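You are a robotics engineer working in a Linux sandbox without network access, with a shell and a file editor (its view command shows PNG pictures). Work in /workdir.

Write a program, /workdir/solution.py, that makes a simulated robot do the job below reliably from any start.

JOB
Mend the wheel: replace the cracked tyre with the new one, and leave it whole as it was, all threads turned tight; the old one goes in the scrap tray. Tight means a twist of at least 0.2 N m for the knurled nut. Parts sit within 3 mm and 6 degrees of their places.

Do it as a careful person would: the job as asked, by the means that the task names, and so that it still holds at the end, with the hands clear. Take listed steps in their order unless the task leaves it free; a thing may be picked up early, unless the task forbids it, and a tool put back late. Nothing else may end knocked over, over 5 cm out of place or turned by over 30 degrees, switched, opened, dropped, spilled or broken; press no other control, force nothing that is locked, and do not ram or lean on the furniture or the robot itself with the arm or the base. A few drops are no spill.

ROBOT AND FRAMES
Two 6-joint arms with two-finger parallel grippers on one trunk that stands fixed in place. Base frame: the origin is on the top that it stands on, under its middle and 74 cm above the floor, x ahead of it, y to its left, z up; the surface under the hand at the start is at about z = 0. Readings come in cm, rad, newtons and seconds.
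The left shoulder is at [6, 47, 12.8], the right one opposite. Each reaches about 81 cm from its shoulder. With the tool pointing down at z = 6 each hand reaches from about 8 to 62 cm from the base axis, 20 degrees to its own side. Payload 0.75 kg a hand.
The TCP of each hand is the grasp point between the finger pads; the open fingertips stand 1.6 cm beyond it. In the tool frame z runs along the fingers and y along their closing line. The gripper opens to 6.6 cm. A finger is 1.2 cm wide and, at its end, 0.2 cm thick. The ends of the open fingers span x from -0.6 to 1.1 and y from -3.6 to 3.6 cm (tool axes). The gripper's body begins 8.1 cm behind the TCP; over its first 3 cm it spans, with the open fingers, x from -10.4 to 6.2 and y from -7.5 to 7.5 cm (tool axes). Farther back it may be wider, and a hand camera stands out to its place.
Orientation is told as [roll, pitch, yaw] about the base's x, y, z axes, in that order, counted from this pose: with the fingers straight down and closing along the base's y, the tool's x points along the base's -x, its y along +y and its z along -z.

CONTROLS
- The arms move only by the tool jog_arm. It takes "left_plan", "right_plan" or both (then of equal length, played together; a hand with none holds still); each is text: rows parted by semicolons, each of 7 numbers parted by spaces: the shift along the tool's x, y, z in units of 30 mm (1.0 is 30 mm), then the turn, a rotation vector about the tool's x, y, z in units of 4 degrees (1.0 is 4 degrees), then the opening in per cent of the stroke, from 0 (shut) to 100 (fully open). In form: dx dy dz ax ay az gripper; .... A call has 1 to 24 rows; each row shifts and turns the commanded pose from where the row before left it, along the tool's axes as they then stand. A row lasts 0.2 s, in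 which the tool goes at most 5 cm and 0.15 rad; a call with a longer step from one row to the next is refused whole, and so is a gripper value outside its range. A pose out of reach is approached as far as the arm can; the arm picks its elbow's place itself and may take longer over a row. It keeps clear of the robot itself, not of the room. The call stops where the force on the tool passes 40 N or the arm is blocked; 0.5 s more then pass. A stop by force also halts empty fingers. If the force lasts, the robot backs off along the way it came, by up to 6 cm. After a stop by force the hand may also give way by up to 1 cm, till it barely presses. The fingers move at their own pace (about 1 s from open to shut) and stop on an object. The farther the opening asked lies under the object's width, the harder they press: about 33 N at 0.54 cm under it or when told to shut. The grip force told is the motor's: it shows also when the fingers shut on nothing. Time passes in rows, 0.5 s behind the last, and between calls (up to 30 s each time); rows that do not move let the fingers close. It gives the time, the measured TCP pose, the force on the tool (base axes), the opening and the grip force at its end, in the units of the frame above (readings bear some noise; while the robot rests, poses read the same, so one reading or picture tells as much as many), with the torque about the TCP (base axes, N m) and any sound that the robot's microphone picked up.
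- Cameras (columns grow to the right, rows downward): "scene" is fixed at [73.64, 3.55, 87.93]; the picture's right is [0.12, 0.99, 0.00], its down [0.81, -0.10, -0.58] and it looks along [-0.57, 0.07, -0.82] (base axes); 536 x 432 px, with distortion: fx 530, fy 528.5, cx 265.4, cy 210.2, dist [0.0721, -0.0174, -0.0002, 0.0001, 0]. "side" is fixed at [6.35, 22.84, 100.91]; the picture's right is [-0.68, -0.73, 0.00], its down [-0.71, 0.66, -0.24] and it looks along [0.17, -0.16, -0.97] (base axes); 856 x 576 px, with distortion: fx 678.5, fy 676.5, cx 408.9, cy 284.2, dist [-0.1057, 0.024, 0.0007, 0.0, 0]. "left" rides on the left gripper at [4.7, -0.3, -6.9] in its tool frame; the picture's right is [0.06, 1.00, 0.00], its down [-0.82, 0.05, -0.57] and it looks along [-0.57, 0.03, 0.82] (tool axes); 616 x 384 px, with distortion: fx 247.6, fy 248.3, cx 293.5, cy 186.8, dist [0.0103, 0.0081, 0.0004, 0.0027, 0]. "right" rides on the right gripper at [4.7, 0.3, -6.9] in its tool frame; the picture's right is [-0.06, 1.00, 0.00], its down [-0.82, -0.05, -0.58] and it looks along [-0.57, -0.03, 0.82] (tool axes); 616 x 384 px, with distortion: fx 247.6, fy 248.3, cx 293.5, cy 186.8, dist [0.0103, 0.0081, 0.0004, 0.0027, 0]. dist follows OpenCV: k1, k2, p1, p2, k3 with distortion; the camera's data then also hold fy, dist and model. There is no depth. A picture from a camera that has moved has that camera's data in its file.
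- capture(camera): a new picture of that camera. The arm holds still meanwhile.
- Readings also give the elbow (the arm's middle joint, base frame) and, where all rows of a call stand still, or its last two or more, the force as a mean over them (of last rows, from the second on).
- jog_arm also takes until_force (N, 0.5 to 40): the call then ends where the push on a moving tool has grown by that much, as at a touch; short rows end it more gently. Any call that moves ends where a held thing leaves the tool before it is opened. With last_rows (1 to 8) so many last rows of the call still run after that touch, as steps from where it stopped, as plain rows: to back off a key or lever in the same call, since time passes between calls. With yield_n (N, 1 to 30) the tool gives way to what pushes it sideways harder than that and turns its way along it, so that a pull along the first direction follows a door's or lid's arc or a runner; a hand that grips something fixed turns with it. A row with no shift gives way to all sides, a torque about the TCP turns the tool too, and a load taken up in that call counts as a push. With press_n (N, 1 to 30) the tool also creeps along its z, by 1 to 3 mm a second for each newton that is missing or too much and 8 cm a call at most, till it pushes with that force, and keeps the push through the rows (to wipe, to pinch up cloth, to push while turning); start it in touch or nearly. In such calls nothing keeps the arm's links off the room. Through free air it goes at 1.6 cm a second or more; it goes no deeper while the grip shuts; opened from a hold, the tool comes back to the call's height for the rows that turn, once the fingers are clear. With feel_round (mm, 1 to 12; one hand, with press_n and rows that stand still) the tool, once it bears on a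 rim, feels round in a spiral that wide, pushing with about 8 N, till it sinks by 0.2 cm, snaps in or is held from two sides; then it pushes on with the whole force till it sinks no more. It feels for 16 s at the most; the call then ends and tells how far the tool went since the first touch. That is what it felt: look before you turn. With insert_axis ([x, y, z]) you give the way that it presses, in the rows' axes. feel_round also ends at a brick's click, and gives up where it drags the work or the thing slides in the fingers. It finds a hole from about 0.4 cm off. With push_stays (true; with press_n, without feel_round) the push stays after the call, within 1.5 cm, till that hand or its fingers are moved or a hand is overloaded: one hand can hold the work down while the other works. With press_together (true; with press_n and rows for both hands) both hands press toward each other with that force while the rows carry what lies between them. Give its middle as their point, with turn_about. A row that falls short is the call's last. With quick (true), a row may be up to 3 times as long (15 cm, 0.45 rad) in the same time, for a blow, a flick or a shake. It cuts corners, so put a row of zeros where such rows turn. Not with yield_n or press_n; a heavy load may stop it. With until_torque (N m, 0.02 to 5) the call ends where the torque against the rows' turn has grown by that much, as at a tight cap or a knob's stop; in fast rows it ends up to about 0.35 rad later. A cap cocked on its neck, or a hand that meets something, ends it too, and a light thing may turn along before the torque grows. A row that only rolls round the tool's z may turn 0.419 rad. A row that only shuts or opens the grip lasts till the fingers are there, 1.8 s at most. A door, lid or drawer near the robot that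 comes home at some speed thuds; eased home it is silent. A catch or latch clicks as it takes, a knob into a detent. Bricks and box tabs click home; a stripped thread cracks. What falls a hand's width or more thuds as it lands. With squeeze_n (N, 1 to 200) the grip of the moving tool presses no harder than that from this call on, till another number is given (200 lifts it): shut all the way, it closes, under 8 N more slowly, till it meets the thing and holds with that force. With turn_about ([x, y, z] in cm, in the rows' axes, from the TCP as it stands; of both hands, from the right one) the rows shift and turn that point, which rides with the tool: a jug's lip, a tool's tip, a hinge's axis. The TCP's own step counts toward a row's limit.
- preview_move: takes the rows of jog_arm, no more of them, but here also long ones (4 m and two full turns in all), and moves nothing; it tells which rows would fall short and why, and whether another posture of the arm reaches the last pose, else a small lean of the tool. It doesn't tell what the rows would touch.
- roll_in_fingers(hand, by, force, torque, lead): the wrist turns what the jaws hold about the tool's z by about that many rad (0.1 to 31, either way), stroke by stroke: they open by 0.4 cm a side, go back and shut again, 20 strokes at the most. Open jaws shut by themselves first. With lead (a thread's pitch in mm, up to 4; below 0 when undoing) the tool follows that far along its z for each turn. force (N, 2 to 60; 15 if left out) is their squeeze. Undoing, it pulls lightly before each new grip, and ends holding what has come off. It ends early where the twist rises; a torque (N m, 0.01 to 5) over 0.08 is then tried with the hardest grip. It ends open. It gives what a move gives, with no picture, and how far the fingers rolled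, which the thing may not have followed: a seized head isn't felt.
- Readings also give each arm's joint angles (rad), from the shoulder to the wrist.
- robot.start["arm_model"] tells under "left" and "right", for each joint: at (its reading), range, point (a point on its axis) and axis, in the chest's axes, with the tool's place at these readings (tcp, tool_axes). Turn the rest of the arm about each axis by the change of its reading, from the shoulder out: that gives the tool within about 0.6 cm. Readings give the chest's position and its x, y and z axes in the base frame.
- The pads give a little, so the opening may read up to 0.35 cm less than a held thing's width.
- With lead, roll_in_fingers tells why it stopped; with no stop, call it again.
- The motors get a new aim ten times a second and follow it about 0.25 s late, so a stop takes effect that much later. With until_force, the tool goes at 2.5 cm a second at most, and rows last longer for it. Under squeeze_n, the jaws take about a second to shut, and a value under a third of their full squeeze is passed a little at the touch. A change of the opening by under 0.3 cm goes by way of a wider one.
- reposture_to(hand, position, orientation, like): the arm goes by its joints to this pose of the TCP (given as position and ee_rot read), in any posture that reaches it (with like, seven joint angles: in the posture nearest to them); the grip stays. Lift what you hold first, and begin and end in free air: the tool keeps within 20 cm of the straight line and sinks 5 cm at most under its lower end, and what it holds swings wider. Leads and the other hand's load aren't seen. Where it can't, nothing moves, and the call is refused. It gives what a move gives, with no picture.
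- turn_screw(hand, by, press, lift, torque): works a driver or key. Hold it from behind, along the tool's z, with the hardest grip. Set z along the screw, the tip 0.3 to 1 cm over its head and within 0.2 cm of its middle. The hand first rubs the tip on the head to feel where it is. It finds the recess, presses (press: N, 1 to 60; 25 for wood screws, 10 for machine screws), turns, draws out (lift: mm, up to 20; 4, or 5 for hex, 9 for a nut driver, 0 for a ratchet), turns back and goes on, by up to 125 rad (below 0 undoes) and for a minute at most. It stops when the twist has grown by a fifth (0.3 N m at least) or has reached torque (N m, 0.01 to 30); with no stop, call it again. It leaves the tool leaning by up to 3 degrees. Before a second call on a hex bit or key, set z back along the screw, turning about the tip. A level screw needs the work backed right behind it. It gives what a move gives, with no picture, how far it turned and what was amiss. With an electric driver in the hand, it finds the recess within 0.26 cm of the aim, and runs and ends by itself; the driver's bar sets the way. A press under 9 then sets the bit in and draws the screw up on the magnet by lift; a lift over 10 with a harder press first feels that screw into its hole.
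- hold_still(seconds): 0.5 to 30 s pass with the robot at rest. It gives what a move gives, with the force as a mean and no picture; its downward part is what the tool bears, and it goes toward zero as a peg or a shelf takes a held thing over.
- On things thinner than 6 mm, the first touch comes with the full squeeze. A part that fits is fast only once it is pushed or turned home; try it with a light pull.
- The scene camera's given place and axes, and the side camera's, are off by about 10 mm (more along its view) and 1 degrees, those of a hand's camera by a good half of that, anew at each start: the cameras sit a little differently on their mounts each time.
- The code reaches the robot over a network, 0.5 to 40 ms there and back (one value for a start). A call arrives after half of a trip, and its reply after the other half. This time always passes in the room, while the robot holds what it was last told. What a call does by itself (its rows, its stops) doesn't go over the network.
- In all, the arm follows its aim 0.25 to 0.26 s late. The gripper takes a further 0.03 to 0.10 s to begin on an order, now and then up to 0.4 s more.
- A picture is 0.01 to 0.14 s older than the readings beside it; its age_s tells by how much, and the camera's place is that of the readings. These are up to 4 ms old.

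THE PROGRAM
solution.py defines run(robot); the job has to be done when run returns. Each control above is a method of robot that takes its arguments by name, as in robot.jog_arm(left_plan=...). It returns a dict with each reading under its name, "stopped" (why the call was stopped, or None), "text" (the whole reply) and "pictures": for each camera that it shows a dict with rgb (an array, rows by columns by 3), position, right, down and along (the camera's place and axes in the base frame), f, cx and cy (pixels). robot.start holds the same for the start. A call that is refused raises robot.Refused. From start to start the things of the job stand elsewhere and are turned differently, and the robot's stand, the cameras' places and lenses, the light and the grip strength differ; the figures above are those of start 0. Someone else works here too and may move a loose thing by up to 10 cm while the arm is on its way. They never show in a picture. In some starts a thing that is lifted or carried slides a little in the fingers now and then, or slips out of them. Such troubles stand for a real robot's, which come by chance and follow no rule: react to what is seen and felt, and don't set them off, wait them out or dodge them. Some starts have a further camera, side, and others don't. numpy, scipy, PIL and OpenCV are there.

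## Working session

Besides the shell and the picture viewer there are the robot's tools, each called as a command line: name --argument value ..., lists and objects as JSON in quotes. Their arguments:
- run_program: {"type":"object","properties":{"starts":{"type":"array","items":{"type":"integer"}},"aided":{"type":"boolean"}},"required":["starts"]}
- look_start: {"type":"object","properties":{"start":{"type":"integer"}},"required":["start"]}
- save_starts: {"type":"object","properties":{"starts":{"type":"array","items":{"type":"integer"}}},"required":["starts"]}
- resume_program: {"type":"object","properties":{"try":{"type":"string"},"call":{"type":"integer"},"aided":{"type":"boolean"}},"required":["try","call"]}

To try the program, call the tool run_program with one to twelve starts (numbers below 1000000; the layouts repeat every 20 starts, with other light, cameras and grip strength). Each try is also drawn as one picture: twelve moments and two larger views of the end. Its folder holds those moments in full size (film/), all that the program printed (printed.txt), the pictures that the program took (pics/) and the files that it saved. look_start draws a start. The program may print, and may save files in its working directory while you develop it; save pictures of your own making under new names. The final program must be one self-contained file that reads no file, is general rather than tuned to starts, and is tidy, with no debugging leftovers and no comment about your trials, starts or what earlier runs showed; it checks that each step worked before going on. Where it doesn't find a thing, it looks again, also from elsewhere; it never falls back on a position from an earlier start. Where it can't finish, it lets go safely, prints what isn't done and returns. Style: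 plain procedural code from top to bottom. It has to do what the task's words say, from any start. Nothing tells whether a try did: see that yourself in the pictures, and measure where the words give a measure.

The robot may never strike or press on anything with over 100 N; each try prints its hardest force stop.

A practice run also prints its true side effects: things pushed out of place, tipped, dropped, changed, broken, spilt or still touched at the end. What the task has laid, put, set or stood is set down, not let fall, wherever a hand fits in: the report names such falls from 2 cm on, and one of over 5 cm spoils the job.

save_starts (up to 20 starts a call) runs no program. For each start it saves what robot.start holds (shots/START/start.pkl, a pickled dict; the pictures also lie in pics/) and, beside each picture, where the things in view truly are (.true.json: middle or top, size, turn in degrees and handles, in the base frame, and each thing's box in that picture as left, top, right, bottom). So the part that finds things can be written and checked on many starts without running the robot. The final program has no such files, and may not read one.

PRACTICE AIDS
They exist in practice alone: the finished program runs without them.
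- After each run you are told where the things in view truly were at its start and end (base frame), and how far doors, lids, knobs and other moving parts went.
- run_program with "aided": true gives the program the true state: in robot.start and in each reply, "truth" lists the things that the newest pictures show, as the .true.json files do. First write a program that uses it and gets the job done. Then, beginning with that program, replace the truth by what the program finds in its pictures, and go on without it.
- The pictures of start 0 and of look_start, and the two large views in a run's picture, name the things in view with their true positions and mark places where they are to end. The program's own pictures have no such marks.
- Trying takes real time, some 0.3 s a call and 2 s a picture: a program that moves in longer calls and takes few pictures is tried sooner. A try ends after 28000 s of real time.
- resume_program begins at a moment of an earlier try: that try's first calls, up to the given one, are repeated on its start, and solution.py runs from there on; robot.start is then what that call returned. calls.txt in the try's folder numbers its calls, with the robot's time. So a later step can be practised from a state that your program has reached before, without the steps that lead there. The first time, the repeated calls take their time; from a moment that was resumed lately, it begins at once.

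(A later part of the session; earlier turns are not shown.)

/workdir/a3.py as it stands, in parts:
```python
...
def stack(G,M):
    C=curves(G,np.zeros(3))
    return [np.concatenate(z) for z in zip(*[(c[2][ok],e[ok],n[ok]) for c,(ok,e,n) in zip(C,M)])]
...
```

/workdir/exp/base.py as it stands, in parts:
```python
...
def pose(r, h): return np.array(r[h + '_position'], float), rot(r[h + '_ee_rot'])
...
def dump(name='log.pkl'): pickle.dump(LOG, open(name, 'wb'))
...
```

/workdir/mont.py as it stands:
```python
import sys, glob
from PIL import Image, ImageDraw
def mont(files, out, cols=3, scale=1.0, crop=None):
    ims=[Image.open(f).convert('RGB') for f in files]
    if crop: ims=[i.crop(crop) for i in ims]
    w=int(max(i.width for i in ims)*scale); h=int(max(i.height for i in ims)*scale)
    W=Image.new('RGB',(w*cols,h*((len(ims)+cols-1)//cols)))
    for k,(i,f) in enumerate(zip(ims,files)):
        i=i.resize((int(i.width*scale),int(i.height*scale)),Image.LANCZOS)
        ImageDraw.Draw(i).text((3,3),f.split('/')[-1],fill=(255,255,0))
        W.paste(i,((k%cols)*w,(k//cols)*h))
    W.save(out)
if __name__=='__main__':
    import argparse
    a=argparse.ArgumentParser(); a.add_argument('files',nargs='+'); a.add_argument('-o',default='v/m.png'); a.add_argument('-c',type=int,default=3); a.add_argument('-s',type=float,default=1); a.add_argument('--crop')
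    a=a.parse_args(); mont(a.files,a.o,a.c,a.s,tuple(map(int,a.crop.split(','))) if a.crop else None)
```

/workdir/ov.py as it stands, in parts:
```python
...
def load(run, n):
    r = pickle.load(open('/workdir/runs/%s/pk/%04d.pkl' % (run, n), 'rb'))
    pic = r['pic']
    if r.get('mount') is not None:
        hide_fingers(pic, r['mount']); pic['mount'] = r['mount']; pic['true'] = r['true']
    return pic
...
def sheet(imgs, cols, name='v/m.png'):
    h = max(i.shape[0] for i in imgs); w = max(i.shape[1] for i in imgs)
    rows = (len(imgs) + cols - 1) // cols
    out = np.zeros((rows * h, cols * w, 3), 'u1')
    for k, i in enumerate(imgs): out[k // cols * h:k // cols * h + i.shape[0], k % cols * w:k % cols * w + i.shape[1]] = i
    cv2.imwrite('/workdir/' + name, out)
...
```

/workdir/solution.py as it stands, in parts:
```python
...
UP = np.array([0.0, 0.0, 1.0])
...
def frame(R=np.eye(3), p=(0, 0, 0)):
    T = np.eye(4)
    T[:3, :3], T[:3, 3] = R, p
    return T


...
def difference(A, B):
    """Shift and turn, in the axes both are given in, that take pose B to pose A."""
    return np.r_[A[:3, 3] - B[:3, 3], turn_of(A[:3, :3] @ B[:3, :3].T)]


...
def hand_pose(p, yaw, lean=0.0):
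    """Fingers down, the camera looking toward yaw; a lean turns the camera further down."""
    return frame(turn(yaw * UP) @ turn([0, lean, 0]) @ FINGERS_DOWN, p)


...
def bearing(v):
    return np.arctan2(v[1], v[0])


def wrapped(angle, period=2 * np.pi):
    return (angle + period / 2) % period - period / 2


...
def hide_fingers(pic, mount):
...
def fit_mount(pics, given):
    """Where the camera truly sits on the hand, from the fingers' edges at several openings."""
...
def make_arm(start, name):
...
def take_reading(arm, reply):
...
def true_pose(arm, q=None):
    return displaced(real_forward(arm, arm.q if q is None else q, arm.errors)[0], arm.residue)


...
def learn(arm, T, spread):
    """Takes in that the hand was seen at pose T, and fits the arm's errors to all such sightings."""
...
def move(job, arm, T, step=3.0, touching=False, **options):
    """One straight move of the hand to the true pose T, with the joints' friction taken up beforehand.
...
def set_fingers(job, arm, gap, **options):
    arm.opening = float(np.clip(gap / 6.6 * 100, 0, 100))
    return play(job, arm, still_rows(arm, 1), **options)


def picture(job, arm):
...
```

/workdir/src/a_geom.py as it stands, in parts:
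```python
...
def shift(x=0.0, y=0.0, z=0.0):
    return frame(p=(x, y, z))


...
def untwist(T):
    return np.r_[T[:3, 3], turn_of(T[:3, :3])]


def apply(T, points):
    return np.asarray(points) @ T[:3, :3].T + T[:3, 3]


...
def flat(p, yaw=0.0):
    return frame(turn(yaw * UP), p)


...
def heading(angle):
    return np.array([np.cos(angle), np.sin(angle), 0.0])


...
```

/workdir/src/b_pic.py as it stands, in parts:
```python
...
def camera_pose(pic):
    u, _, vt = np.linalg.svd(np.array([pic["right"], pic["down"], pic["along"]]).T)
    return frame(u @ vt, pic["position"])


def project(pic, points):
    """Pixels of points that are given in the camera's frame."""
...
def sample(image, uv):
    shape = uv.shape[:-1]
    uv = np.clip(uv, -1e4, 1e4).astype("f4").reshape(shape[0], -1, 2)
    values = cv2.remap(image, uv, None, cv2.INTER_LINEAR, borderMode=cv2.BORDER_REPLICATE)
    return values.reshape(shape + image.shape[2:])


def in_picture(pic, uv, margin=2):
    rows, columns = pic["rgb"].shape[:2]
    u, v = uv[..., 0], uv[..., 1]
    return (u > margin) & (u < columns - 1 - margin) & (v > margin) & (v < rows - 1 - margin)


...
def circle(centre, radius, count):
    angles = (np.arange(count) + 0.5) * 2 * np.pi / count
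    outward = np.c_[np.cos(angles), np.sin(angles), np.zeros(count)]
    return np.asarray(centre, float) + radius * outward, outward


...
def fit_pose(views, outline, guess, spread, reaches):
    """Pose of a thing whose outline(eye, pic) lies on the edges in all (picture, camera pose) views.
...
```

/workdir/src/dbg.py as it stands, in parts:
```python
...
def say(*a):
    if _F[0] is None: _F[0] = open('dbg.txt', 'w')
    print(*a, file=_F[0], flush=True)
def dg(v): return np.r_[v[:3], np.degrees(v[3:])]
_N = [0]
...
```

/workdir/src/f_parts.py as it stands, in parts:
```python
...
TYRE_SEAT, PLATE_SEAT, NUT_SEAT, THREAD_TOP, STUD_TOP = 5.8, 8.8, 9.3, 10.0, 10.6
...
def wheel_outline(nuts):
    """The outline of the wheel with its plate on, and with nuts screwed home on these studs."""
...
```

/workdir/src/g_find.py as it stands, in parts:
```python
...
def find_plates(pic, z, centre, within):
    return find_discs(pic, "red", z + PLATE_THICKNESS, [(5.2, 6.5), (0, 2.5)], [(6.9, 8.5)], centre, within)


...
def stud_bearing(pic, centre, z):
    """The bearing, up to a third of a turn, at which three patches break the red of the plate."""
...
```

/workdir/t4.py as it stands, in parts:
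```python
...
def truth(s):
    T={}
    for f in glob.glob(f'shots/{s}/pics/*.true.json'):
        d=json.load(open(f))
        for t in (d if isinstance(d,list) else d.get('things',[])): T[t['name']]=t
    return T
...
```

```bash
cd /workdir && cut -c1-260 runs/017_start7/dbg.txt; python3 mont.py $(ls runs/017_start7/pics/*left.png | head -4) runs/017_start7/film/*.png -c 4 -s 0.7; ls runs/017_start7/film
```

```text
#1 t=417.8 hold l [26.59  5.58 13.66] yaw -61.3 lean [0.3  0.34] F [-1.6  5.  -1.1] T [0.02, 0.06, 0.03] gap 0.0 25.7 {'seconds': 0.5} 
#2 t=420.1 jog_ l [12.34 24.15 15.17] yaw -68.7 lean [ 0.52 -1.22] F [ 1.2 -3.4 -0.1] T [-0.13, -0.05, 0.0] gap 3.97 0.1  
#3 t=422.2 jog_ l [ 4.78 34.29 14.68] yaw -94.9 lean [0.1  0.63] F [ 0.8  0.8 -0.9] T [0.13, 0.03, 0.0] gap 3.97 0.1  the left upper arm leant on something, up to 92 N | hardest press of base, trunk or arm so far: 91 N | stopped in row 6 (left hand): the arm w
#4 t=423.5 jog_ l [ 4.46 34.25  7.23] yaw -96.4 lean [ 0.03 -0.53] F [1.  0.1 2.2] T [0.06, 0.01, 0.03] gap 3.97 0.1  hardest press of base, trunk or arm so far: 91 N
#5 picture left
[(0.7251330614089966, array([ 4.35, 34.75,  0.  ])), (0.46381059288978577, array([ 4.1 , 32.25,  0.  ])), (0.38393890857696533, array([ 7.35, 30.75,  0.  ])), (0.3636816143989563, array([ 1.6 , 34.75,  0.  ])), (0.3450612425804138, array([ 1.1 , 31.25,  0.  ])
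bearing 5.105945573075591
plate 117 0.7748344370860927 [ 4.37 34.41 -0.23 -0.04 -0.08  6.08] [('clamp pla', [4.6, 34.5, 1.1], -84.0, 0)]
#7 t=424.5 jog_ l [ 4.39 34.23  6.59] yaw -96.5 lean [ 0.01 -0.18] F [0.1 0.1 2.1] T [0.11, 0.02, 0.05] gap 3.97 0.1  left hand out of reach, approached as far as the arm can: row 2 (row 2: the arm would meet the robot's body; short by 1.8 cm and 0.017 rad) | 
#8 t=425.4 jog_ l [ 4.42 34.22  6.57] yaw -96.6 lean [-0.27 -0.26] F [-0.8 -0.6  1.7] T [0.12, -0.06, 0.0] gap 3.97 0.0  left hand out of reach, approached as far as the arm can: row 2 (row 2: the arm would meet the robot's body; short by 2.2 cm and 0.017 rad)
#9 t=426.4 jog_ l [ 4.42 34.23  6.56] yaw -96.6 lean [-0.27 -0.26] F [0.1 0.4 1.6] T [0.06, -0.07, -0.01] gap 3.97 0.1  left hand out of reach, approached as far as the arm can: row 2 (row 2: the arm would meet the robot's body; short by 2.2 cm and 0.0 rad) | 
#10 t=427.3 jog_ l [ 4.42 34.24  6.55] yaw -96.6 lean [-0.26 -0.15] F [-0.5 -0.5  2.1] T [0.1, -0.09, 0.0] gap 3.97 0.0  left hand out of reach, approached as far as the arm can: row 2 (row 2: the arm would meet the robot's body; short by 2.1 cm and 0.0 rad) |
#11 t=428.2 jog_ l [ 4.42 34.25  6.54] yaw -96.6 lean [-0.26 -0.15] F [-0.2  0.1  2.1] T [0.12, -0.08, -0.03] gap 3.97 0.1  left hand out of reach, approached as far as the arm can: row 2 (row 2: the arm would meet the robot's body; short by 2.1 cm and 0.0 rad
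#12 picture left
#13 t=429.6 jog_ l [ 4.37 34.27  6.52] yaw -96.5 lean [-0.15 -0.12] F [ 0.8 -1.5  0.8] T [-0.01, 0.08, -0.01] gap 0.0 25.8 {'squeeze_n': 200} hardest press of base, trunk or arm so far: 91 N
#14 picture left
#15 t=431.1 jog_ l [ 4.25 34.29 12.92] yaw -96.4 lean [-0.52 -0.03] F [ 1.4 -2.3  1.7] T [0.13, 0.03, 0.03] gap 0.0 25.9  the left upper arm leant on something, up to 65 N | hardest press of base, trunk or arm so far: 91 N | stopped in row 4 (left hand): the a
#16 picture left
held 0 0.0 [ 4.22 34.29 10.39 -0.04  0.44  6.12] [('clamp pla', [4.6, 34.5, 1.1], -84.0, 0)]
#18 t=432.9 jog_ l [11.94 24.08 14.88] yaw -80.6 lean [-0.07  0.33] F [-1.3  3.3 -1.9] T [-0.13, 0.0, 0.0] gap 0.0 25.5  the left upper arm leant on something, up to 9 N | hardest press of base, trunk or arm so far: 91 N
#19 t=435.2 jog_ l [26.63  5.54 15.38] yaw -102.2 lean [-0.05  0.1 ] F [-1.8  4.3 -2.1] T [-0.08, -0.06, 0.01] gap 0.0 26.1  hardest press of base, trunk or arm so far: 91 N
#20 picture left
#21 t=436.2 jog_ l [26.62  5.33 13.78] yaw -102.4 lean [-0.21  0.31] F [-0.2  0.4  1.7] T [0.12, 0.04, 0.0] gap 0.0 25.6  hardest press of base, trunk or arm so far: 91 N
#22 t=437.1 jog_ l [26.41  5.46 13.63] yaw -102.9 lean [-0.43  0.51] F [ 4.2 -7.   0.1] T [0.11, 0.01, 0.01] gap 0.0 25.5  hardest press of base, trunk or arm so far: 91 N
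#23 t=438.1 jog_ l [26.4   5.53 13.82] yaw -102.8 lean [-0.24  0.  ] F [ 2.4 -7.3  0.2] T [0.07, 0.05, 0.04] gap 0.0 25.6  hardest press of base, trunk or arm so far: 91 N
#24 t=439.0 jog_ l [26.47  5.46 13.81] yaw -102.3 lean [ 0.08 -0.32] F [-1.1  3.4  0.4] T [0.07, 0.05, 0.05] gap 0.0 26.0  hardest press of base, trunk or arm so far: 91 N
#25 picture left
[('clamp pla', [4.6, 34.5, 1.1], -84.0, 0)]
STATE plate_over after call 26
#27 t=442.8 jog_ l [26.55  5.39 10.92] yaw -102.6 lean [-0.05  0.07] F [-0.5  0.8  1.2] T [-0.06, -0.01, 0.03] gap 0.0 25.9 {'until_force': 6} hardest press of base, trunk or arm so far: 91 N
#28 picture left
[('clamp pla', [4.6, 34.5, 1.1], -84.0, 0)]
00_383s.png
01_404s.png
02_404s.png
03_417s.png
04_424s.png
05_424s.png
06_431s.png
07_431s.png
08_439s.png
09_443s.png
10_443s.png
11_443s.png
```

View /workdir/v/m.png

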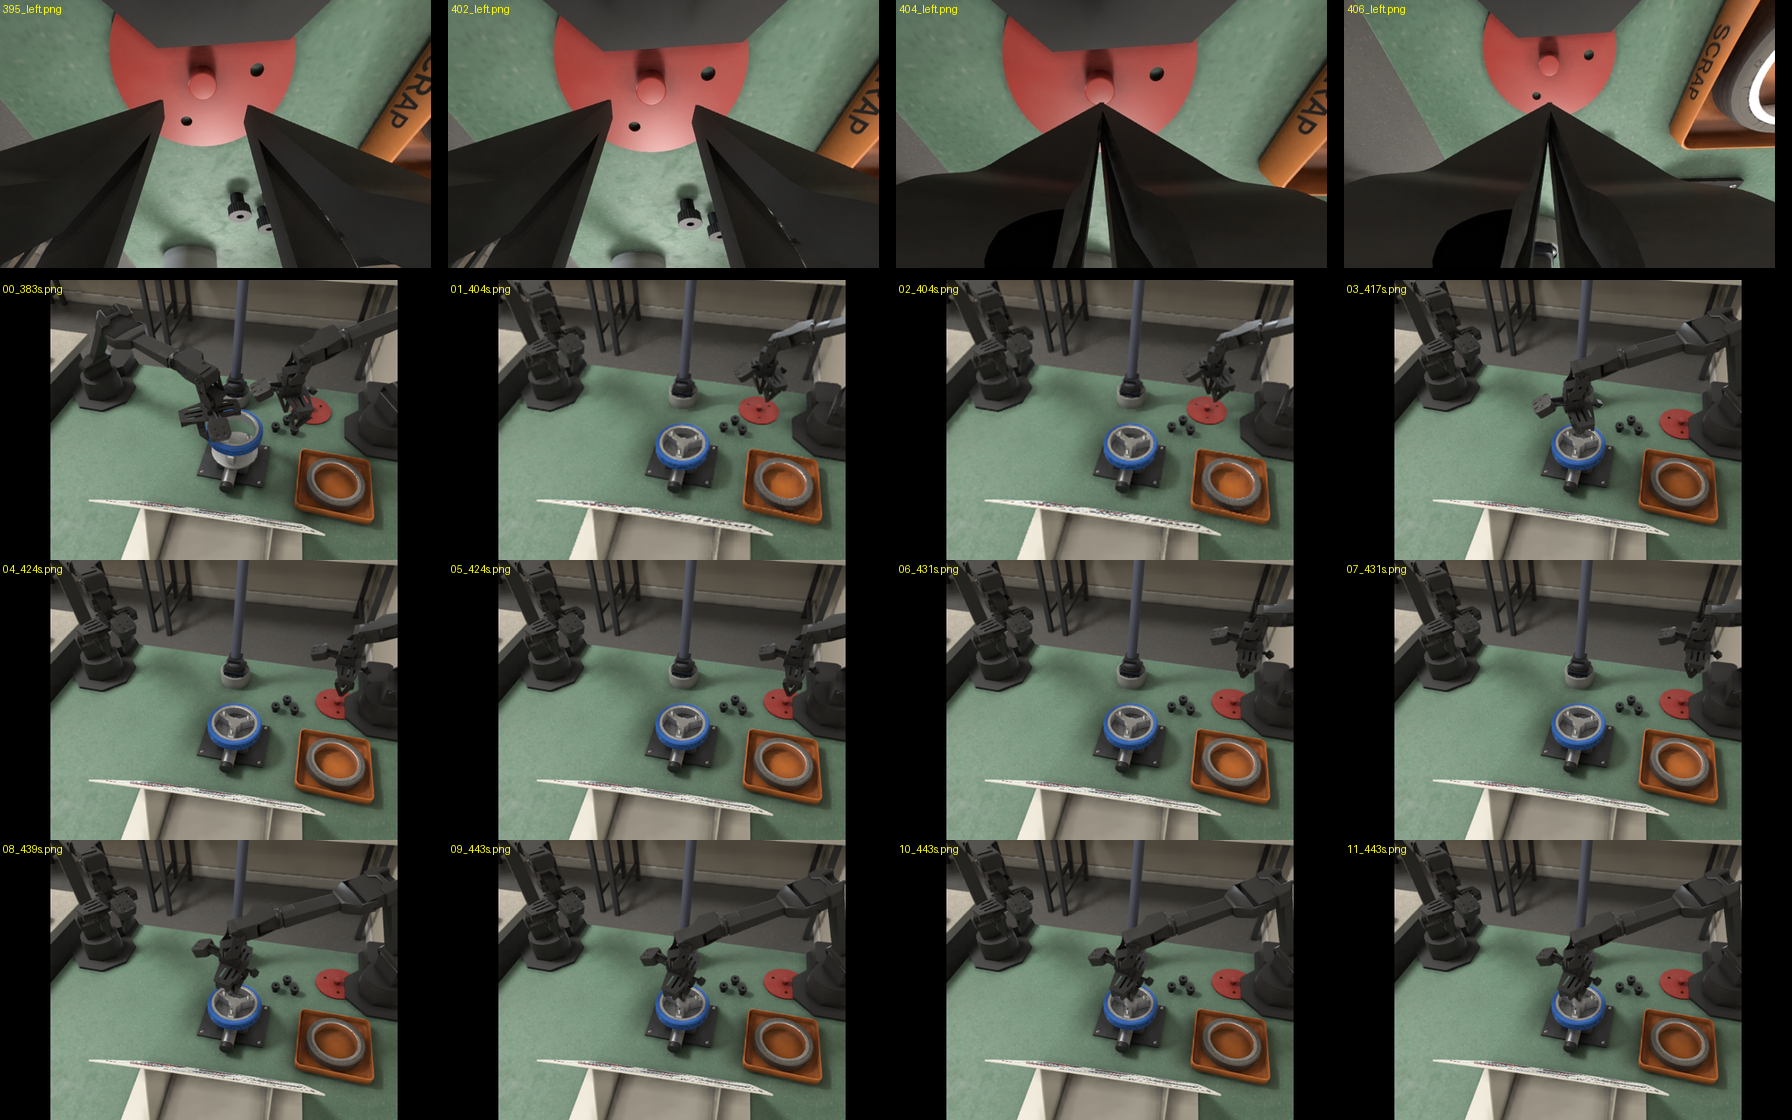

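```bash
cd /workdir && cat t4.py; cat shots/7/pics/000_scene.true.json | head -c 2500
```

```text
exec(open('ov.py').read())
import json
np.set_printoptions(precision=2, suppress=True, linewidth=200)
def truth(s):
    T={}
    for f in glob.glob(f'shots/{s}/pics/*.true.json'):
        d=json.load(open(f))
        for t in (d if isinstance(d,list) else d.get('things',[])): T[t['name']]=t
    return T
if __name__=='__main__':
  for s in range(20):
    st=pickle.load(open(f'shots/{s}/start.pkl','rb')); T=truth(s)
    W=np.array(T['clamp plate']['centre'])*[1,1,0]; N=np.array(T['new tyre']['centre'])*[1,1,0]; S=np.array(T['scrap tray']['centre'])*[1,1,0]
    for cam in ('scene',):
        pic=st['pictures'][cam]; C=inv(camera_pose(pic)); out=[]
        for P,key in ((circle(W+[0,0,9.3],3,60)[0],lambda c:c[:,0]-c[:,1]),(circle(N+[0,0,2.5],7.2,60)[0],lambda c:c[:,2]-c[:,0]),(circle(S+[0,0,.4],4,60)[0],lambda c:c[:,0]-c[:,2]),(circle(W,20,60)[0],lambda c:c[:,1]-c[:,0])):
            c=sample(pic['rgb'],project(pic,apply(C,P))[:,None])[:,0].astype(float); c=c[np.argsort(-key(c))[:20]]; c=np.median(c,0)
            out.append('%3d %3d %3d (%5.2f %5.2f)'%(*c,np.log((c[0]+8)/(c[1]+8)),np.log((c[2]+8)/(c[1]+8))))
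        print('%2d'%s,' | '.join(out), list(st['pictures']))
{"time_s": 0.0, "things": [{"name": "new tyre", "centre": [23.5, -26.5, 1.5], "size": [15.2, 15.2, 3.0], "yaw": 144.0, "tilt": 0, "foot_top_z": [0.0, 3.0], "box": [95, 205, 173, 268]}, {"name": "clamp plate", "centre": [26.5, 5.5, 9.9], "size": [13.2, 13.0, 2.1], "yaw": -90.0, "tilt": 0, "foot_top_z": [8.8, 10.9], "box": [248, 222, 322, 279]}, {"name": "knurled nut", "centre": [30.5, 5.5, 10.7], "size": [2.7, 2.7, 2.7], "yaw": -90.0, "tilt": 0, "foot_top_z": [9.3, 12.0], "box": [272, 249, 287, 269]}, {"name": "knurled nut", "centre": [24.5, 9.0, 10.7], "size": [2.7, 2.7, 2.7], "yaw": -90.0, "tilt": 0, "foot_top_z": [9.3, 12.0], "box": [299, 227, 314, 247]}, {"name": "knurled nut", "centre": [24.5, 2.0, 10.7], "size": [2.7, 2.7, 2.7], "yaw": -90.0, "tilt": 0, "foot_top_z": [9.3, 12.0], "box": [261, 222, 276, 240]}, {"name": "cracked tyre", "centre": [26.5, 5.5, 7.3], "size": [15.2, 15.2, 3.0], "yaw": -90.0, "tilt": 0, "foot_top_z": [5.8, 8.8], "box": [243, 221, 327, 293]}, {"name": "scrap", "top": [29.0, 33.5, 0.4], "size": [18.4, 18.4], "yaw": -90.0}, {"name": "scrap tray", "centre": [29.0, 33.5, 1.5], "size": [19.0, 19.0, 3.0], "yaw": -90.0, "tilt": 0, "foot_top_z": [0.0, 3.0], "box": [377, 260, 501, 378]}, {"name": "leaflet", "centre": [53.3, 6.0, 13.3], "size": [42.0, 19.3, 26.5], "yaw": -86.0, "tilt": 0, "foot_top_z": [0.0, 26.5], "box": [57, 338, 425, 436]}]}
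```

```bash
cd /workdir && cat > t7.py <<'E'
src=open('t4.py').read().split("if __name__")[0]; exec(src)
imgs=[]
for s in range(20):
    st=pickle.load(open(f'shots/{s}/start.pkl','rb')); T=truth(s)
    W=np.array(T['clamp plate']['centre'])*[1,1,0]; N=np.array(T['new tyre']['centre'])*[1,1,0]; L=T['leaflet']
    d=np.array(L['centre'])*[1,1,0]-W; a=np.radians(L['yaw'])
    print(s,W[:2],'tyre',N[:2],'r %.1f'%norm(N[:2]-[6,-47]),'leaflet',L['centre'],L['yaw'],'front %.1f'%(d@heading(a+np.pi/2)-L['size'][1]/2), 'side' in st['pictures'])
    xs=np.arange(-25,75,.33); ys=np.arange(-70,70,.33)
    P=np.stack(np.meshgrid(xs,ys,[0.],indexing='ij'),-1)[:,:,0]
    pic=st['pictures']['scene']; uv=project(pic,apply(inv(camera_pose(pic)),P))
    im=(sample(pic['rgb'],uv)*in_picture(pic,uv)[...,None])[...,::-1].astype('u1').copy()
    px=lambda p:(int((p[1]+70)/.33),int((p[0]+25)/.33))
    for y,c in((47,Y),(-47,C)):
        for r in (30,48): cv2.circle(im,px([6,y]),int(r/.33),c,1)
    c=np.array(L['centre'])*[1,1,0]
    cv2.polylines(im,[np.array([px(c+i*21*heading(a)+j*9.65*heading(a+np.pi/2)) for i,j in((1,1),(1,-1),(-1,-1),(-1,1))])],True,(255,0,255),1)
    cv2.circle(im,px(W),int(7.6/.33),(255,0,255),1)
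    cv2.putText(im,str(s),(5,20),0,.7,(255,255,255),2)
    imgs.append(im)
sheet(imgs,4)
E
python3 t7.py
```

```text
0 [31.5  5.5] tyre [ 27.8 -15.2] r 38.6 leaflet [56.7, 11.2, 13.3] -90.0 front 15.6 True
1 [31.5 -4.5] tyre [ 20.4 -26.5] r 25.1 leaflet [57.3, -2.2, 13.3] -83.0 front 16.2 True
2 [21.5  0.5] tyre [ 13.5 -21.6] r 26.5 leaflet [51.9, -5.9, 13.3] -74.0 front 17.8 True
3 [26.5  5.5] tyre [ 11.9 -26. ] r 21.8 leaflet [53.0, -4.0, 13.3] -89.0 front 16.7 True
4 [26.5 -4.5] tyre [ 29.5 -26.2] r 31.4 leaflet [56.3, 1.5, 13.3] -105.0 front 17.6 True
5 [16.5 -4.5] tyre [ 14.5 -28.4] r 20.5 leaflet [44.1, 0.0, 13.3] -83.0 front 18.3 True
6 [26.5 -4.5] tyre [ 25.6 -27.2] r 27.9 leaflet [56.0, -10.0, 13.3] -87.0 front 19.5 True
7 [26.5  5.5] tyre [ 23.5 -26.5] r 27.0 leaflet [53.3, 6.0, 13.3] -86.0 front 17.1 True
8 [26.5 -4.5] tyre [ 25.5 -26.5] r 28.3 leaflet [55.6, 5.0, 13.3] -90.0 front 19.5 True
9 [26.5  0.5] tyre [ 28.9 -23.2] r 33.0 leaflet [55.6, 3.1, 13.3] -100.0 front 18.6 True
10 [21.5 -4.5] tyre [ 18.  -26.2] r 24.0 leaflet [49.3, -9.3, 13.3] -89.0 front 18.1 True
11 [16.5 -4.5] tyre [ 14.1 -28.4] r 20.3 leaflet [42.3, 0.4, 13.3] -95.0 front 15.6 True
12 [26.5 -4.5] tyre [ 15.1 -24.8] r 24.0 leaflet [52.1, -0.6, 13.3] -96.0 front 15.4 True
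13 [31.5  5.5] tyre [ 22.1 -28.6] r 24.4 leaflet [61.3, -1.7, 13.3] -95.0 front 20.7 True
14 [31.5 -4.5] tyre [ 27.5 -32.4] r 26.0 leaflet [58.3, -13.6, 13.3] -101.0 front 18.4 True
15 [21.5 -4.5] tyre [ 14.8 -31.1] r 18.2 leaflet [45.0, -11.6, 13.3] -85.0 front 13.1 True
16 [21.5  0.5] tyre [ 10.8 -16.6] r 30.8 leaflet [48.8, -8.5, 13.3] -102.0 front 18.9 True
17 [26.5  5.5] tyre [ 26.7 -24.8] r 30.4 leaflet [54.4, -7.1, 13.3] -103.0 front 20.4 True
18 [31.5  0.5] tyre [ 23.1 -27.5] r 25.9 leaflet [60.7, -7.6, 13.3] -99.0 front 20.5 True
19 [31.5  0.5] tyre [ 31.6 -29.5] r 31.0 leaflet [59.8, 8.9, 13.3] -76.0 front 19.8 True
```

View /workdir/v/m.png

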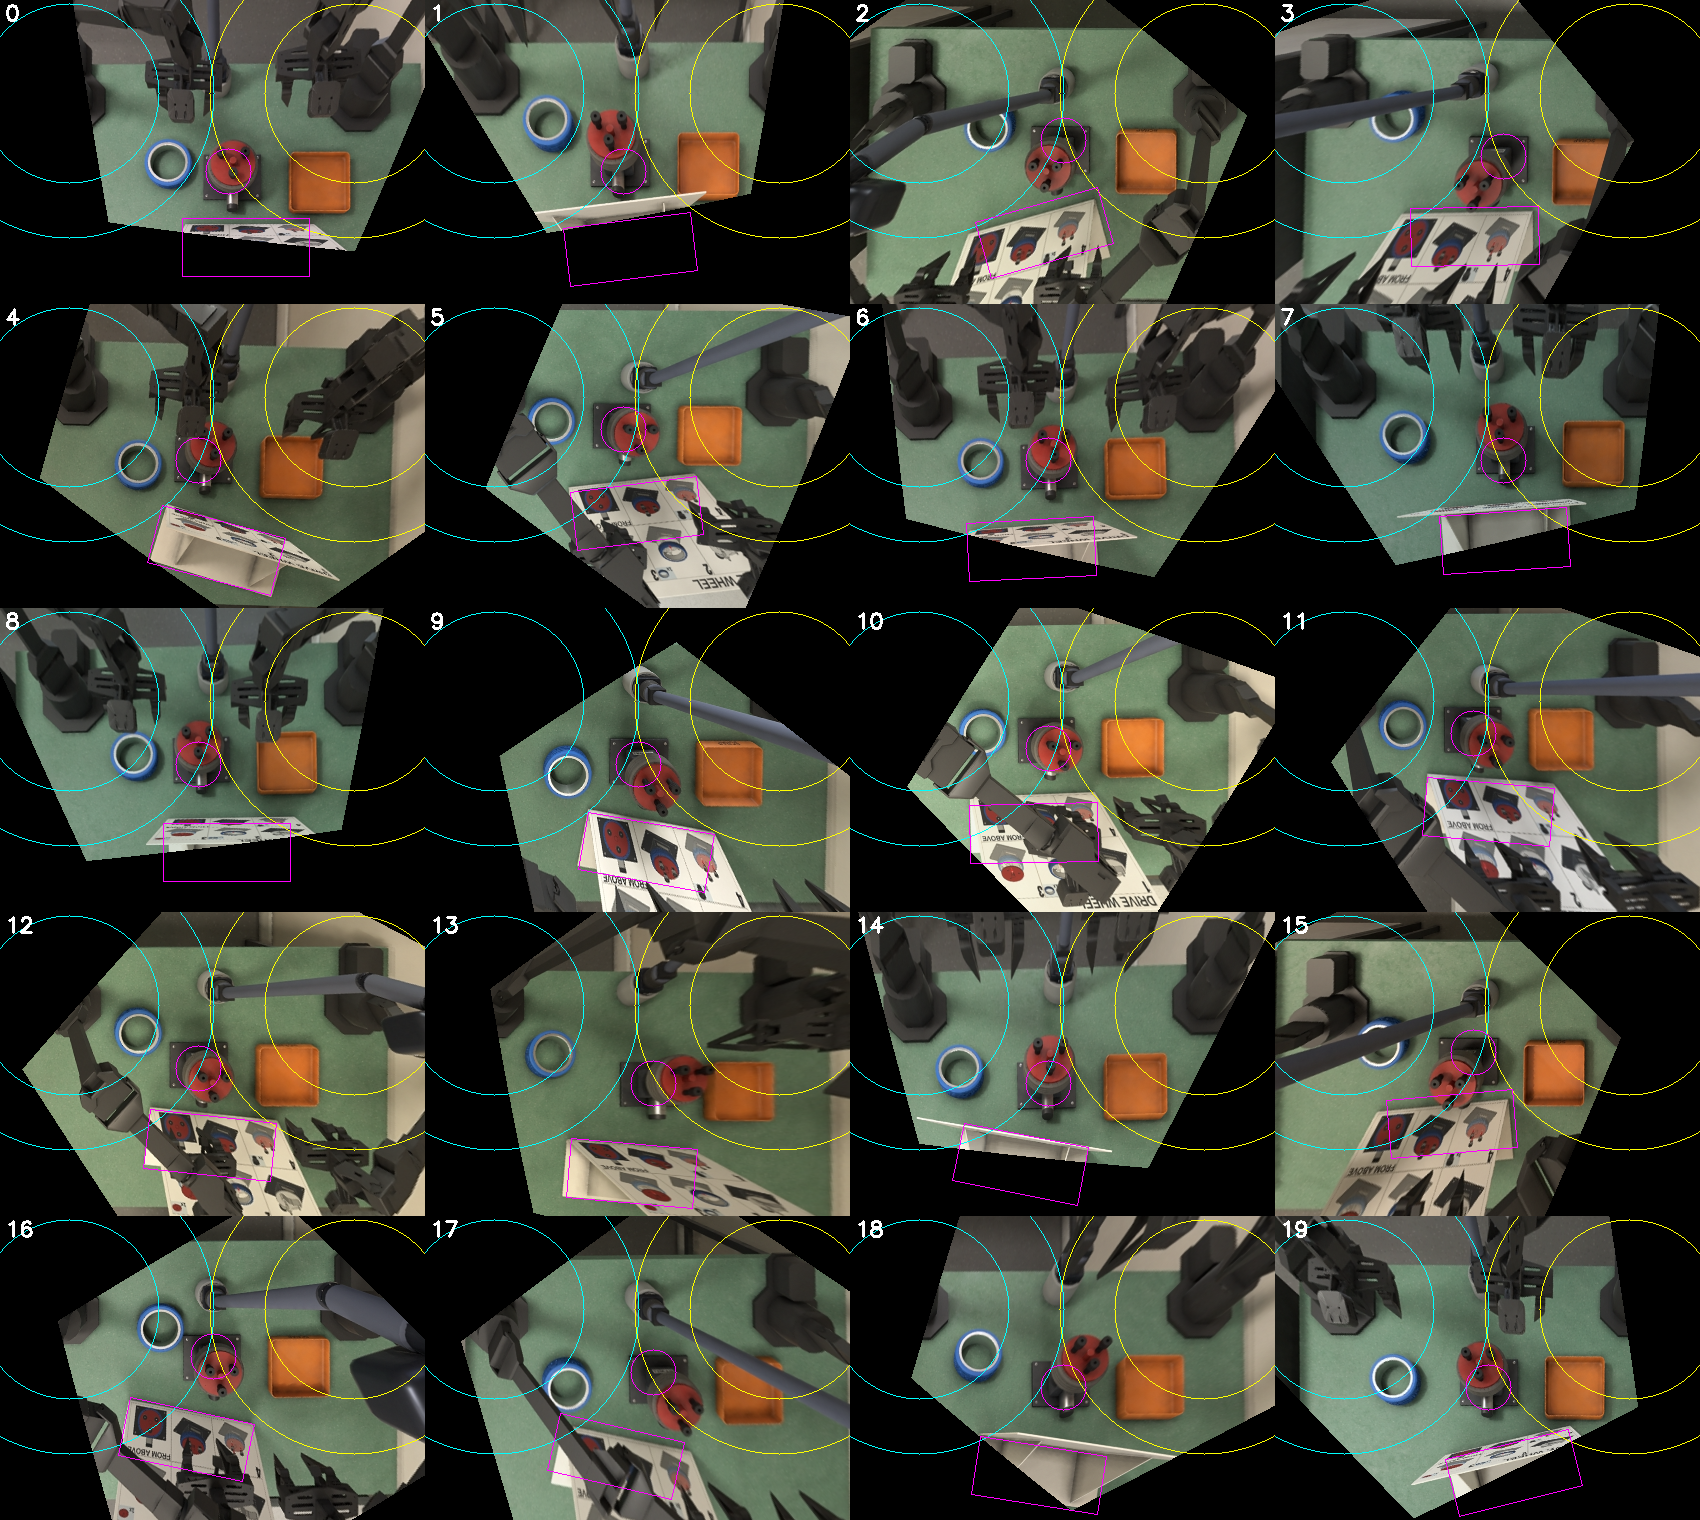

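```bash
cd /workdir && cat > t8.py <<'E'
src=open('t4.py').read().split("if __name__")[0]; exec(src)
for s in range(20):
    st=pickle.load(open(f'shots/{s}/start.pkl','rb')); T=truth(s)
    W=np.array(T['clamp plate']['centre'])*[1,1,0]
    pic=st['pictures']['scene']; pic['pose']=camera_pose(pic)
    f=find_plates(pic,PLATE_SEAT,[25,0],25)[0]
    b=stud_bearing(pic,f[1],11.3)
    fit=fit_pose([(pic,pic['pose'])],wheel_outline([0,1,2]),flat(f[1],b),[.5,.5,.01,.001,.001,.1],(4,3,2,2))
    print(s,st['left_position'],st['left_ee_rot'],st['right_position'],st['right_ee_rot'],f[1]-W,'%.1f'%np.degrees(b),dg(untwist(inv(shift(*W))@fit.pose))[[0,1,5]],fit.hits,'%.2f'%fit.share)
E
python3 t8.py
```

```text
0 [28.89, 20.4, 30.2] [0.011, 0.009, -0.003] [28.29, -5.73, 26.87] [-0.014, 0.009, 0.006] [1.75 1.   0.  ] 0.0 [ 1.87  0.89 -0.02] 202 0.87
1 [28.28, 5.48, 26.88] [0.014, 0.007, -0.007] [29.44, -19.41, 27.0] [-0.009, 0.01, 0.005] [-2.25 -1.    0.  ] -2.7 [-2.49 -1.24  0.01] 96 0.42
2 [31.14, 16.73, 26.95] [0.012, 0.01, -0.003] [32.64, -13.43, 26.91] [-0.012, 0.01, 0.005] [ 2.25 -1.    0.  ] -1.9 [ 2.57 -1.24 -0.88] 147 0.64
3 [30.19, 18.41, 26.96] [0.012, 0.01, -0.003] [28.11, -6.64, 26.9] [-0.012, 0.009, 0.004] [ 0.5 -1.5  0. ] -2.8 [ 0.8  -1.75 -0.63] 150 0.66
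4 [33.83, 9.87, 26.91] [0.014, 0.009, -0.005] [30.41, -17.93, 27.03] [-0.009, 0.008, 0.006] [0.25 1.5  0.  ] -1.8 [ 0.03  1.49 -1.97] 165 0.71
5 [28.71, 2.93, 26.86] [0.014, 0.007, -0.005] [33.26, -25.28, 27.06] [-0.008, 0.009, 0.004] [-1.25 -1.    0.  ] -0.2 [-1.29 -1.   -0.28] 185 0.80
6 [33.76, 10.2, 26.9] [0.012, 0.009, -0.005] [31.47, -15.94, 26.97] [-0.012, 0.01, 0.005] [ 2.25 -0.25  0.  ] 2.1 [ 2.34 -0.24  1.08] 163 0.70
7 [29.69, 19.18, 27.0] [0.01, 0.009, -0.004] [28.4, -5.25, 26.85] [-0.016, 0.008, 0.004] [-3.    0.25  0.  ] -2.0 [-3.08  0.19 -0.06] 131 0.57
8 [33.23, 11.9, 26.93] [0.012, 0.011, -0.005] [30.96, -16.93, 26.99] [-0.011, 0.01, 0.004] [-1.    0.75  0.  ] -0.0 [-1.07  0.74  0.78] 186 0.80
9 [30.59, 17.75, 26.95] [0.012, 0.009, -0.004] [31.7, -15.32, 26.97] [-0.009, 0.012, 0.007] [-1.5 -0.5  0. ] 1.8 [-1.09 -0.29 -0.06] 172 0.74
10 [28.46, 4.41, 26.86] [0.014, 0.008, -0.007] [29.94, -18.62, 26.99] [-0.009, 0.012, 0.003] [-3. -1.  0.] 1.0 [-2.98 -1.11  0.62] 149 0.64
11 [28.27, 5.73, 26.93] [0.012, 0.007, -0.007] [29.43, -19.51, 27.02] [-0.01, 0.009, 0.004] [-2.   -0.75  0.  ] 1.0 [-1.82 -0.61  0.32] 176 0.76
12 [27.21, 9.7, 28.98] [0.014, 0.007, -0.005] [30.46, -17.82, 26.98] [-0.012, 0.009, 0.003] [-1.5  -0.25  0.  ] 0.8 [-1.26 -0.21  0.09] 197 0.86
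13 [33.4, 25.18, 27.03] [0.011, 0.01, -0.002] [27.88, -7.38, 26.86] [-0.014, 0.009, 0.006] [ 0.5 -3.   0. ] -4.6 [ 0.4  -2.74  0.43] 143 0.62
14 [28.4, 5.07, 26.86] [0.016, 0.007, -0.003] [30.15, -18.36, 26.96] [-0.012, 0.011, 0.003] [ 1.25 -1.    0.  ] 1.2 [ 0.82 -1.02  0.94] 169 0.73
15 [28.51, 4.34, 26.87] [0.014, 0.007, -0.005] [39.65, -47.02, 26.73] [0.002, 0.014, 0.002] [ 2.25 -1.5   0.  ] -1.1 [ 2.42 -1.68 -0.42] 154 0.67
16 [32.55, 13.67, 26.95] [0.012, 0.009, -0.003] [27.79, -7.72, 26.91] [-0.012, 0.007, 0.005] [-0.25 -0.75  0.  ] 1.9 [-0.12 -0.74  0.5 ] 204 0.88
17 [30.5, 17.9, 26.98] [0.01, 0.01, -0.005] [28.72, -3.4, 26.85] [-0.014, 0.011, 0.003] [1.25 1.   0.  ] 1.8 [1.86 1.47 1.11] 135 0.59
18 [32.23, 14.41, 26.97] [0.01, 0.009, -0.003] [31.76, -15.37, 26.95] [-0.012, 0.011, 0.005] [-0.5 -2.   0. ] 5.6 [-0.67 -1.73  0.55] 170 0.74
19 [32.08, 14.73, 26.92] [0.012, 0.01, -0.004] [31.21, -16.47, 26.98] [-0.012, 0.009, 0.003] [-1.25  0.25  0.  ] -1.9 [-1.38  0.12 -0.23] 200 0.87
```

```bash
cd /workdir && cat > src/h_travel.py <<'E'


# ---------------------------------------------------------------- getting from place to place

WRIST, LONGEST_REACH, SHORTEST_REACH = 20.0, 60.3, 20.0
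TRAVEL_HEIGHT, MAST_CLEARANCE = 16.0, 15.0


class Stuck(Exception):
    """The job cannot be carried on."""


def foot_of(arm):
    return (arm.shoulder + arm.errors[6:9]) * [1, 1, 0]


def yaw_of(T):
    return bearing(np.cross(T[:3, 1], UP))


def outward(arm, p):
    return bearing(np.asarray(p) - foot_of(arm))


def roll_of(arm, T):
    return wrapped(yaw_of(T) - outward(arm, T[:3, 3]))


def reach_to_spare(arm, T):
    """By how much the wrist stays within reach, and so far out that the elbow does not swing backward."""
    wrist = apply(T, -WRIST * UP) - foot_of(arm) - arm.shoulder[2] * UP
    return min(LONGEST_REACH - norm(wrist), norm(wrist[:2]) - SHORTEST_REACH)


def at_height(T, z):
    return shift(z=z - T[2, 3]) @ T


def rise(job, arm, z, **options):
    goal = at_height(true_pose(arm), z)
    for _ in range(3):
        if true_pose(arm)[2, 3] > z - 0.5 or move(job, arm, goal, **options)["stopped"]:
            break
    return true_pose(arm)[2, 3] > z - 1.0


def way_across(arm, A, B):
    """Poses from A to B that go round the arm's own foot and the mast, and keep the wrist from winding up."""
    a, b = A[:3, 3], B[:3, 3]
    corners = [(0.0, a), (1.0, b)]
    for centre, radius in ((foot_of(arm), SHORTEST_REACH + 4), (np.zeros(3), MAST_CLEARANCE)):
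        share = (centre - a)[:2] @ (b - a)[:2] / (norm((b - a)[:2]) ** 2 + 1e-6)
        nearest = a + share * (b - a)
        away = (nearest - centre) * [1, 1, 0]
        if 0.1 < share < 0.9 and norm(away) < radius - 1:
            corners.append((share, nearest + away * (radius / norm(away) - 1)))
    corners.sort(key=lambda corner: corner[0])
    shares, points = [corner[0] for corner in corners], np.array([corner[1] for corner in corners])
    rolls = roll_of(arm, A), roll_of(arm, B)
    steps = np.linspace(0, 1, 2 + int(abs(rolls[1] - rolls[0]) / 1.5))
    way = []
    for share in np.union1d(shares, steps)[1:-1]:
        p = np.array([np.interp(share, shares, points[:, k]) for k in range(3)])
        way.append(hand_pose(p, outward(arm, p) + np.interp(share, [0, 1], rolls)))
    return way + [B]


def travel(job, arm, T, height=TRAVEL_HEIGHT):
    """Up, across and down to T. False if something stopped the hand."""
    if not rise(job, arm, height):
        return False
    way = way_across(arm, true_pose(arm), at_height(T, max(height, T[2, 3])))
    return not any(move(job, arm, pose, 3.5)["stopped"] for pose in way + [T] * int(T[2, 3] < height - 0.1))


def rest(job, arm):
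    yaw = -0.35 * arm.side
    return travel(job, arm, hand_pose(foot_of(arm) + 28 * heading(yaw) + 24 * UP, yaw))
E
cat > exp/s1.py <<'E'

def run(robot):
    job = SimpleNamespace(robot=robot, arms={n: make_arm(robot.start, n) for n in ('left', 'right')})
    for arm in job.arms.values(): take_reading(arm, robot.start); arm.aim = arm.q
    rec = dict(start=robot.start['pictures']['scene'], hands={})
    for arm in job.arms.values(): rest(job, arm)
    scene = robot.capture(camera='scene')['pictures']['scene']; _N[0] += 1
    rec['scene'] = dict(scene)
    best = None
    for pic in (scene, robot.start['pictures']['scene']):
        pic['pose'] = camera_pose(pic)
        for score, p in find_plates(pic, PLATE_SEAT, [25, 0], 25)[:1]:
            if best is None or score > best[0]: best = score, p, pic
    score, p, pic = best
    fit = fit_pose([(pic, pic['pose'])], wheel_outline([0, 1, 2]), flat(p, stud_bearing(pic, p, 11.3)), [.5, .5, .01, .001, .001, .1], (4, 3, 2, 2))
    job.wheel = flat(fit.pose[:3, 3] * [1, 1, 0], bearing(fit.pose[:3, 0])); W = job.wheel[:3, 3]
    say('wheel', score, W, fit.share)
    for arm in job.arms.values():
        pics = []
        for g in (2.6, 4.5, 6.6):
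            set_fingers(job, arm, g); pics.append(picture(job, arm))
        q = arm.q
        arm.mount, share = fit_mount(pics, inv(arm.read) @ camera_pose(pics[-1]))
        say('mount', dg(untwist(arm.mount)), share)
        yaw = outward(arm, W)
        for i, (back, z) in enumerate(((7, 18), (4, 15))):
            travel(job, arm, hand_pose(W - back * heading(yaw) + z * UP, yaw), 15)
            pic = picture(job, arm); guess = job.wheel
            if i == 0:
                guess = frame(job.wheel[:3, :3], find_plates(pic, PLATE_SEAT, W, 10)[0][1])
            fit = fit_pose([(pic, pic['pose'])], wheel_outline([0, 1, 2]), guess, [1.5, 1.5, 1.5, .08, .08, .08] if i == 0 else [.4, .4, .4, .02, .02, .02], (20, 12, 6, 4, 2, 2) if i == 0 else (10, 6, 3, 2, 2))
            T = job.wheel @ inv(fit.pose) @ true_pose(arm)
            say('   look', fit.hits, '%.2f' % fit.share, dg(difference(T, true_pose(arm))))
            if fit.share > 0.5: learn(arm, T, [.05, .05, .05, .003, .003, .003])
        say('errors', np.degrees(arm.errors[:6]), arm.errors[6:])
        pic = {k: v for k, v in pics[-1].items() if k != 'layers'}; hide_fingers(pic, arm.mount); pic['pose'] = true_pose(arm, q) @ arm.mount
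        rec['hands'][arm.name] = pic
        rest(job, arm)
    rec['wheel'] = job.wheel; rec['arms'] = job.arms
    pickle.dump(rec, open('survey.pkl', 'wb'))
E
cat > build.sh <<'E'
#!/bin/bash
cat src/[a-h]_*.py src/dbg.py "$@" > solution.py; python3 -m py_compile solution.py
E
./build.sh exp/s1.py
```

```text
(no output)
```

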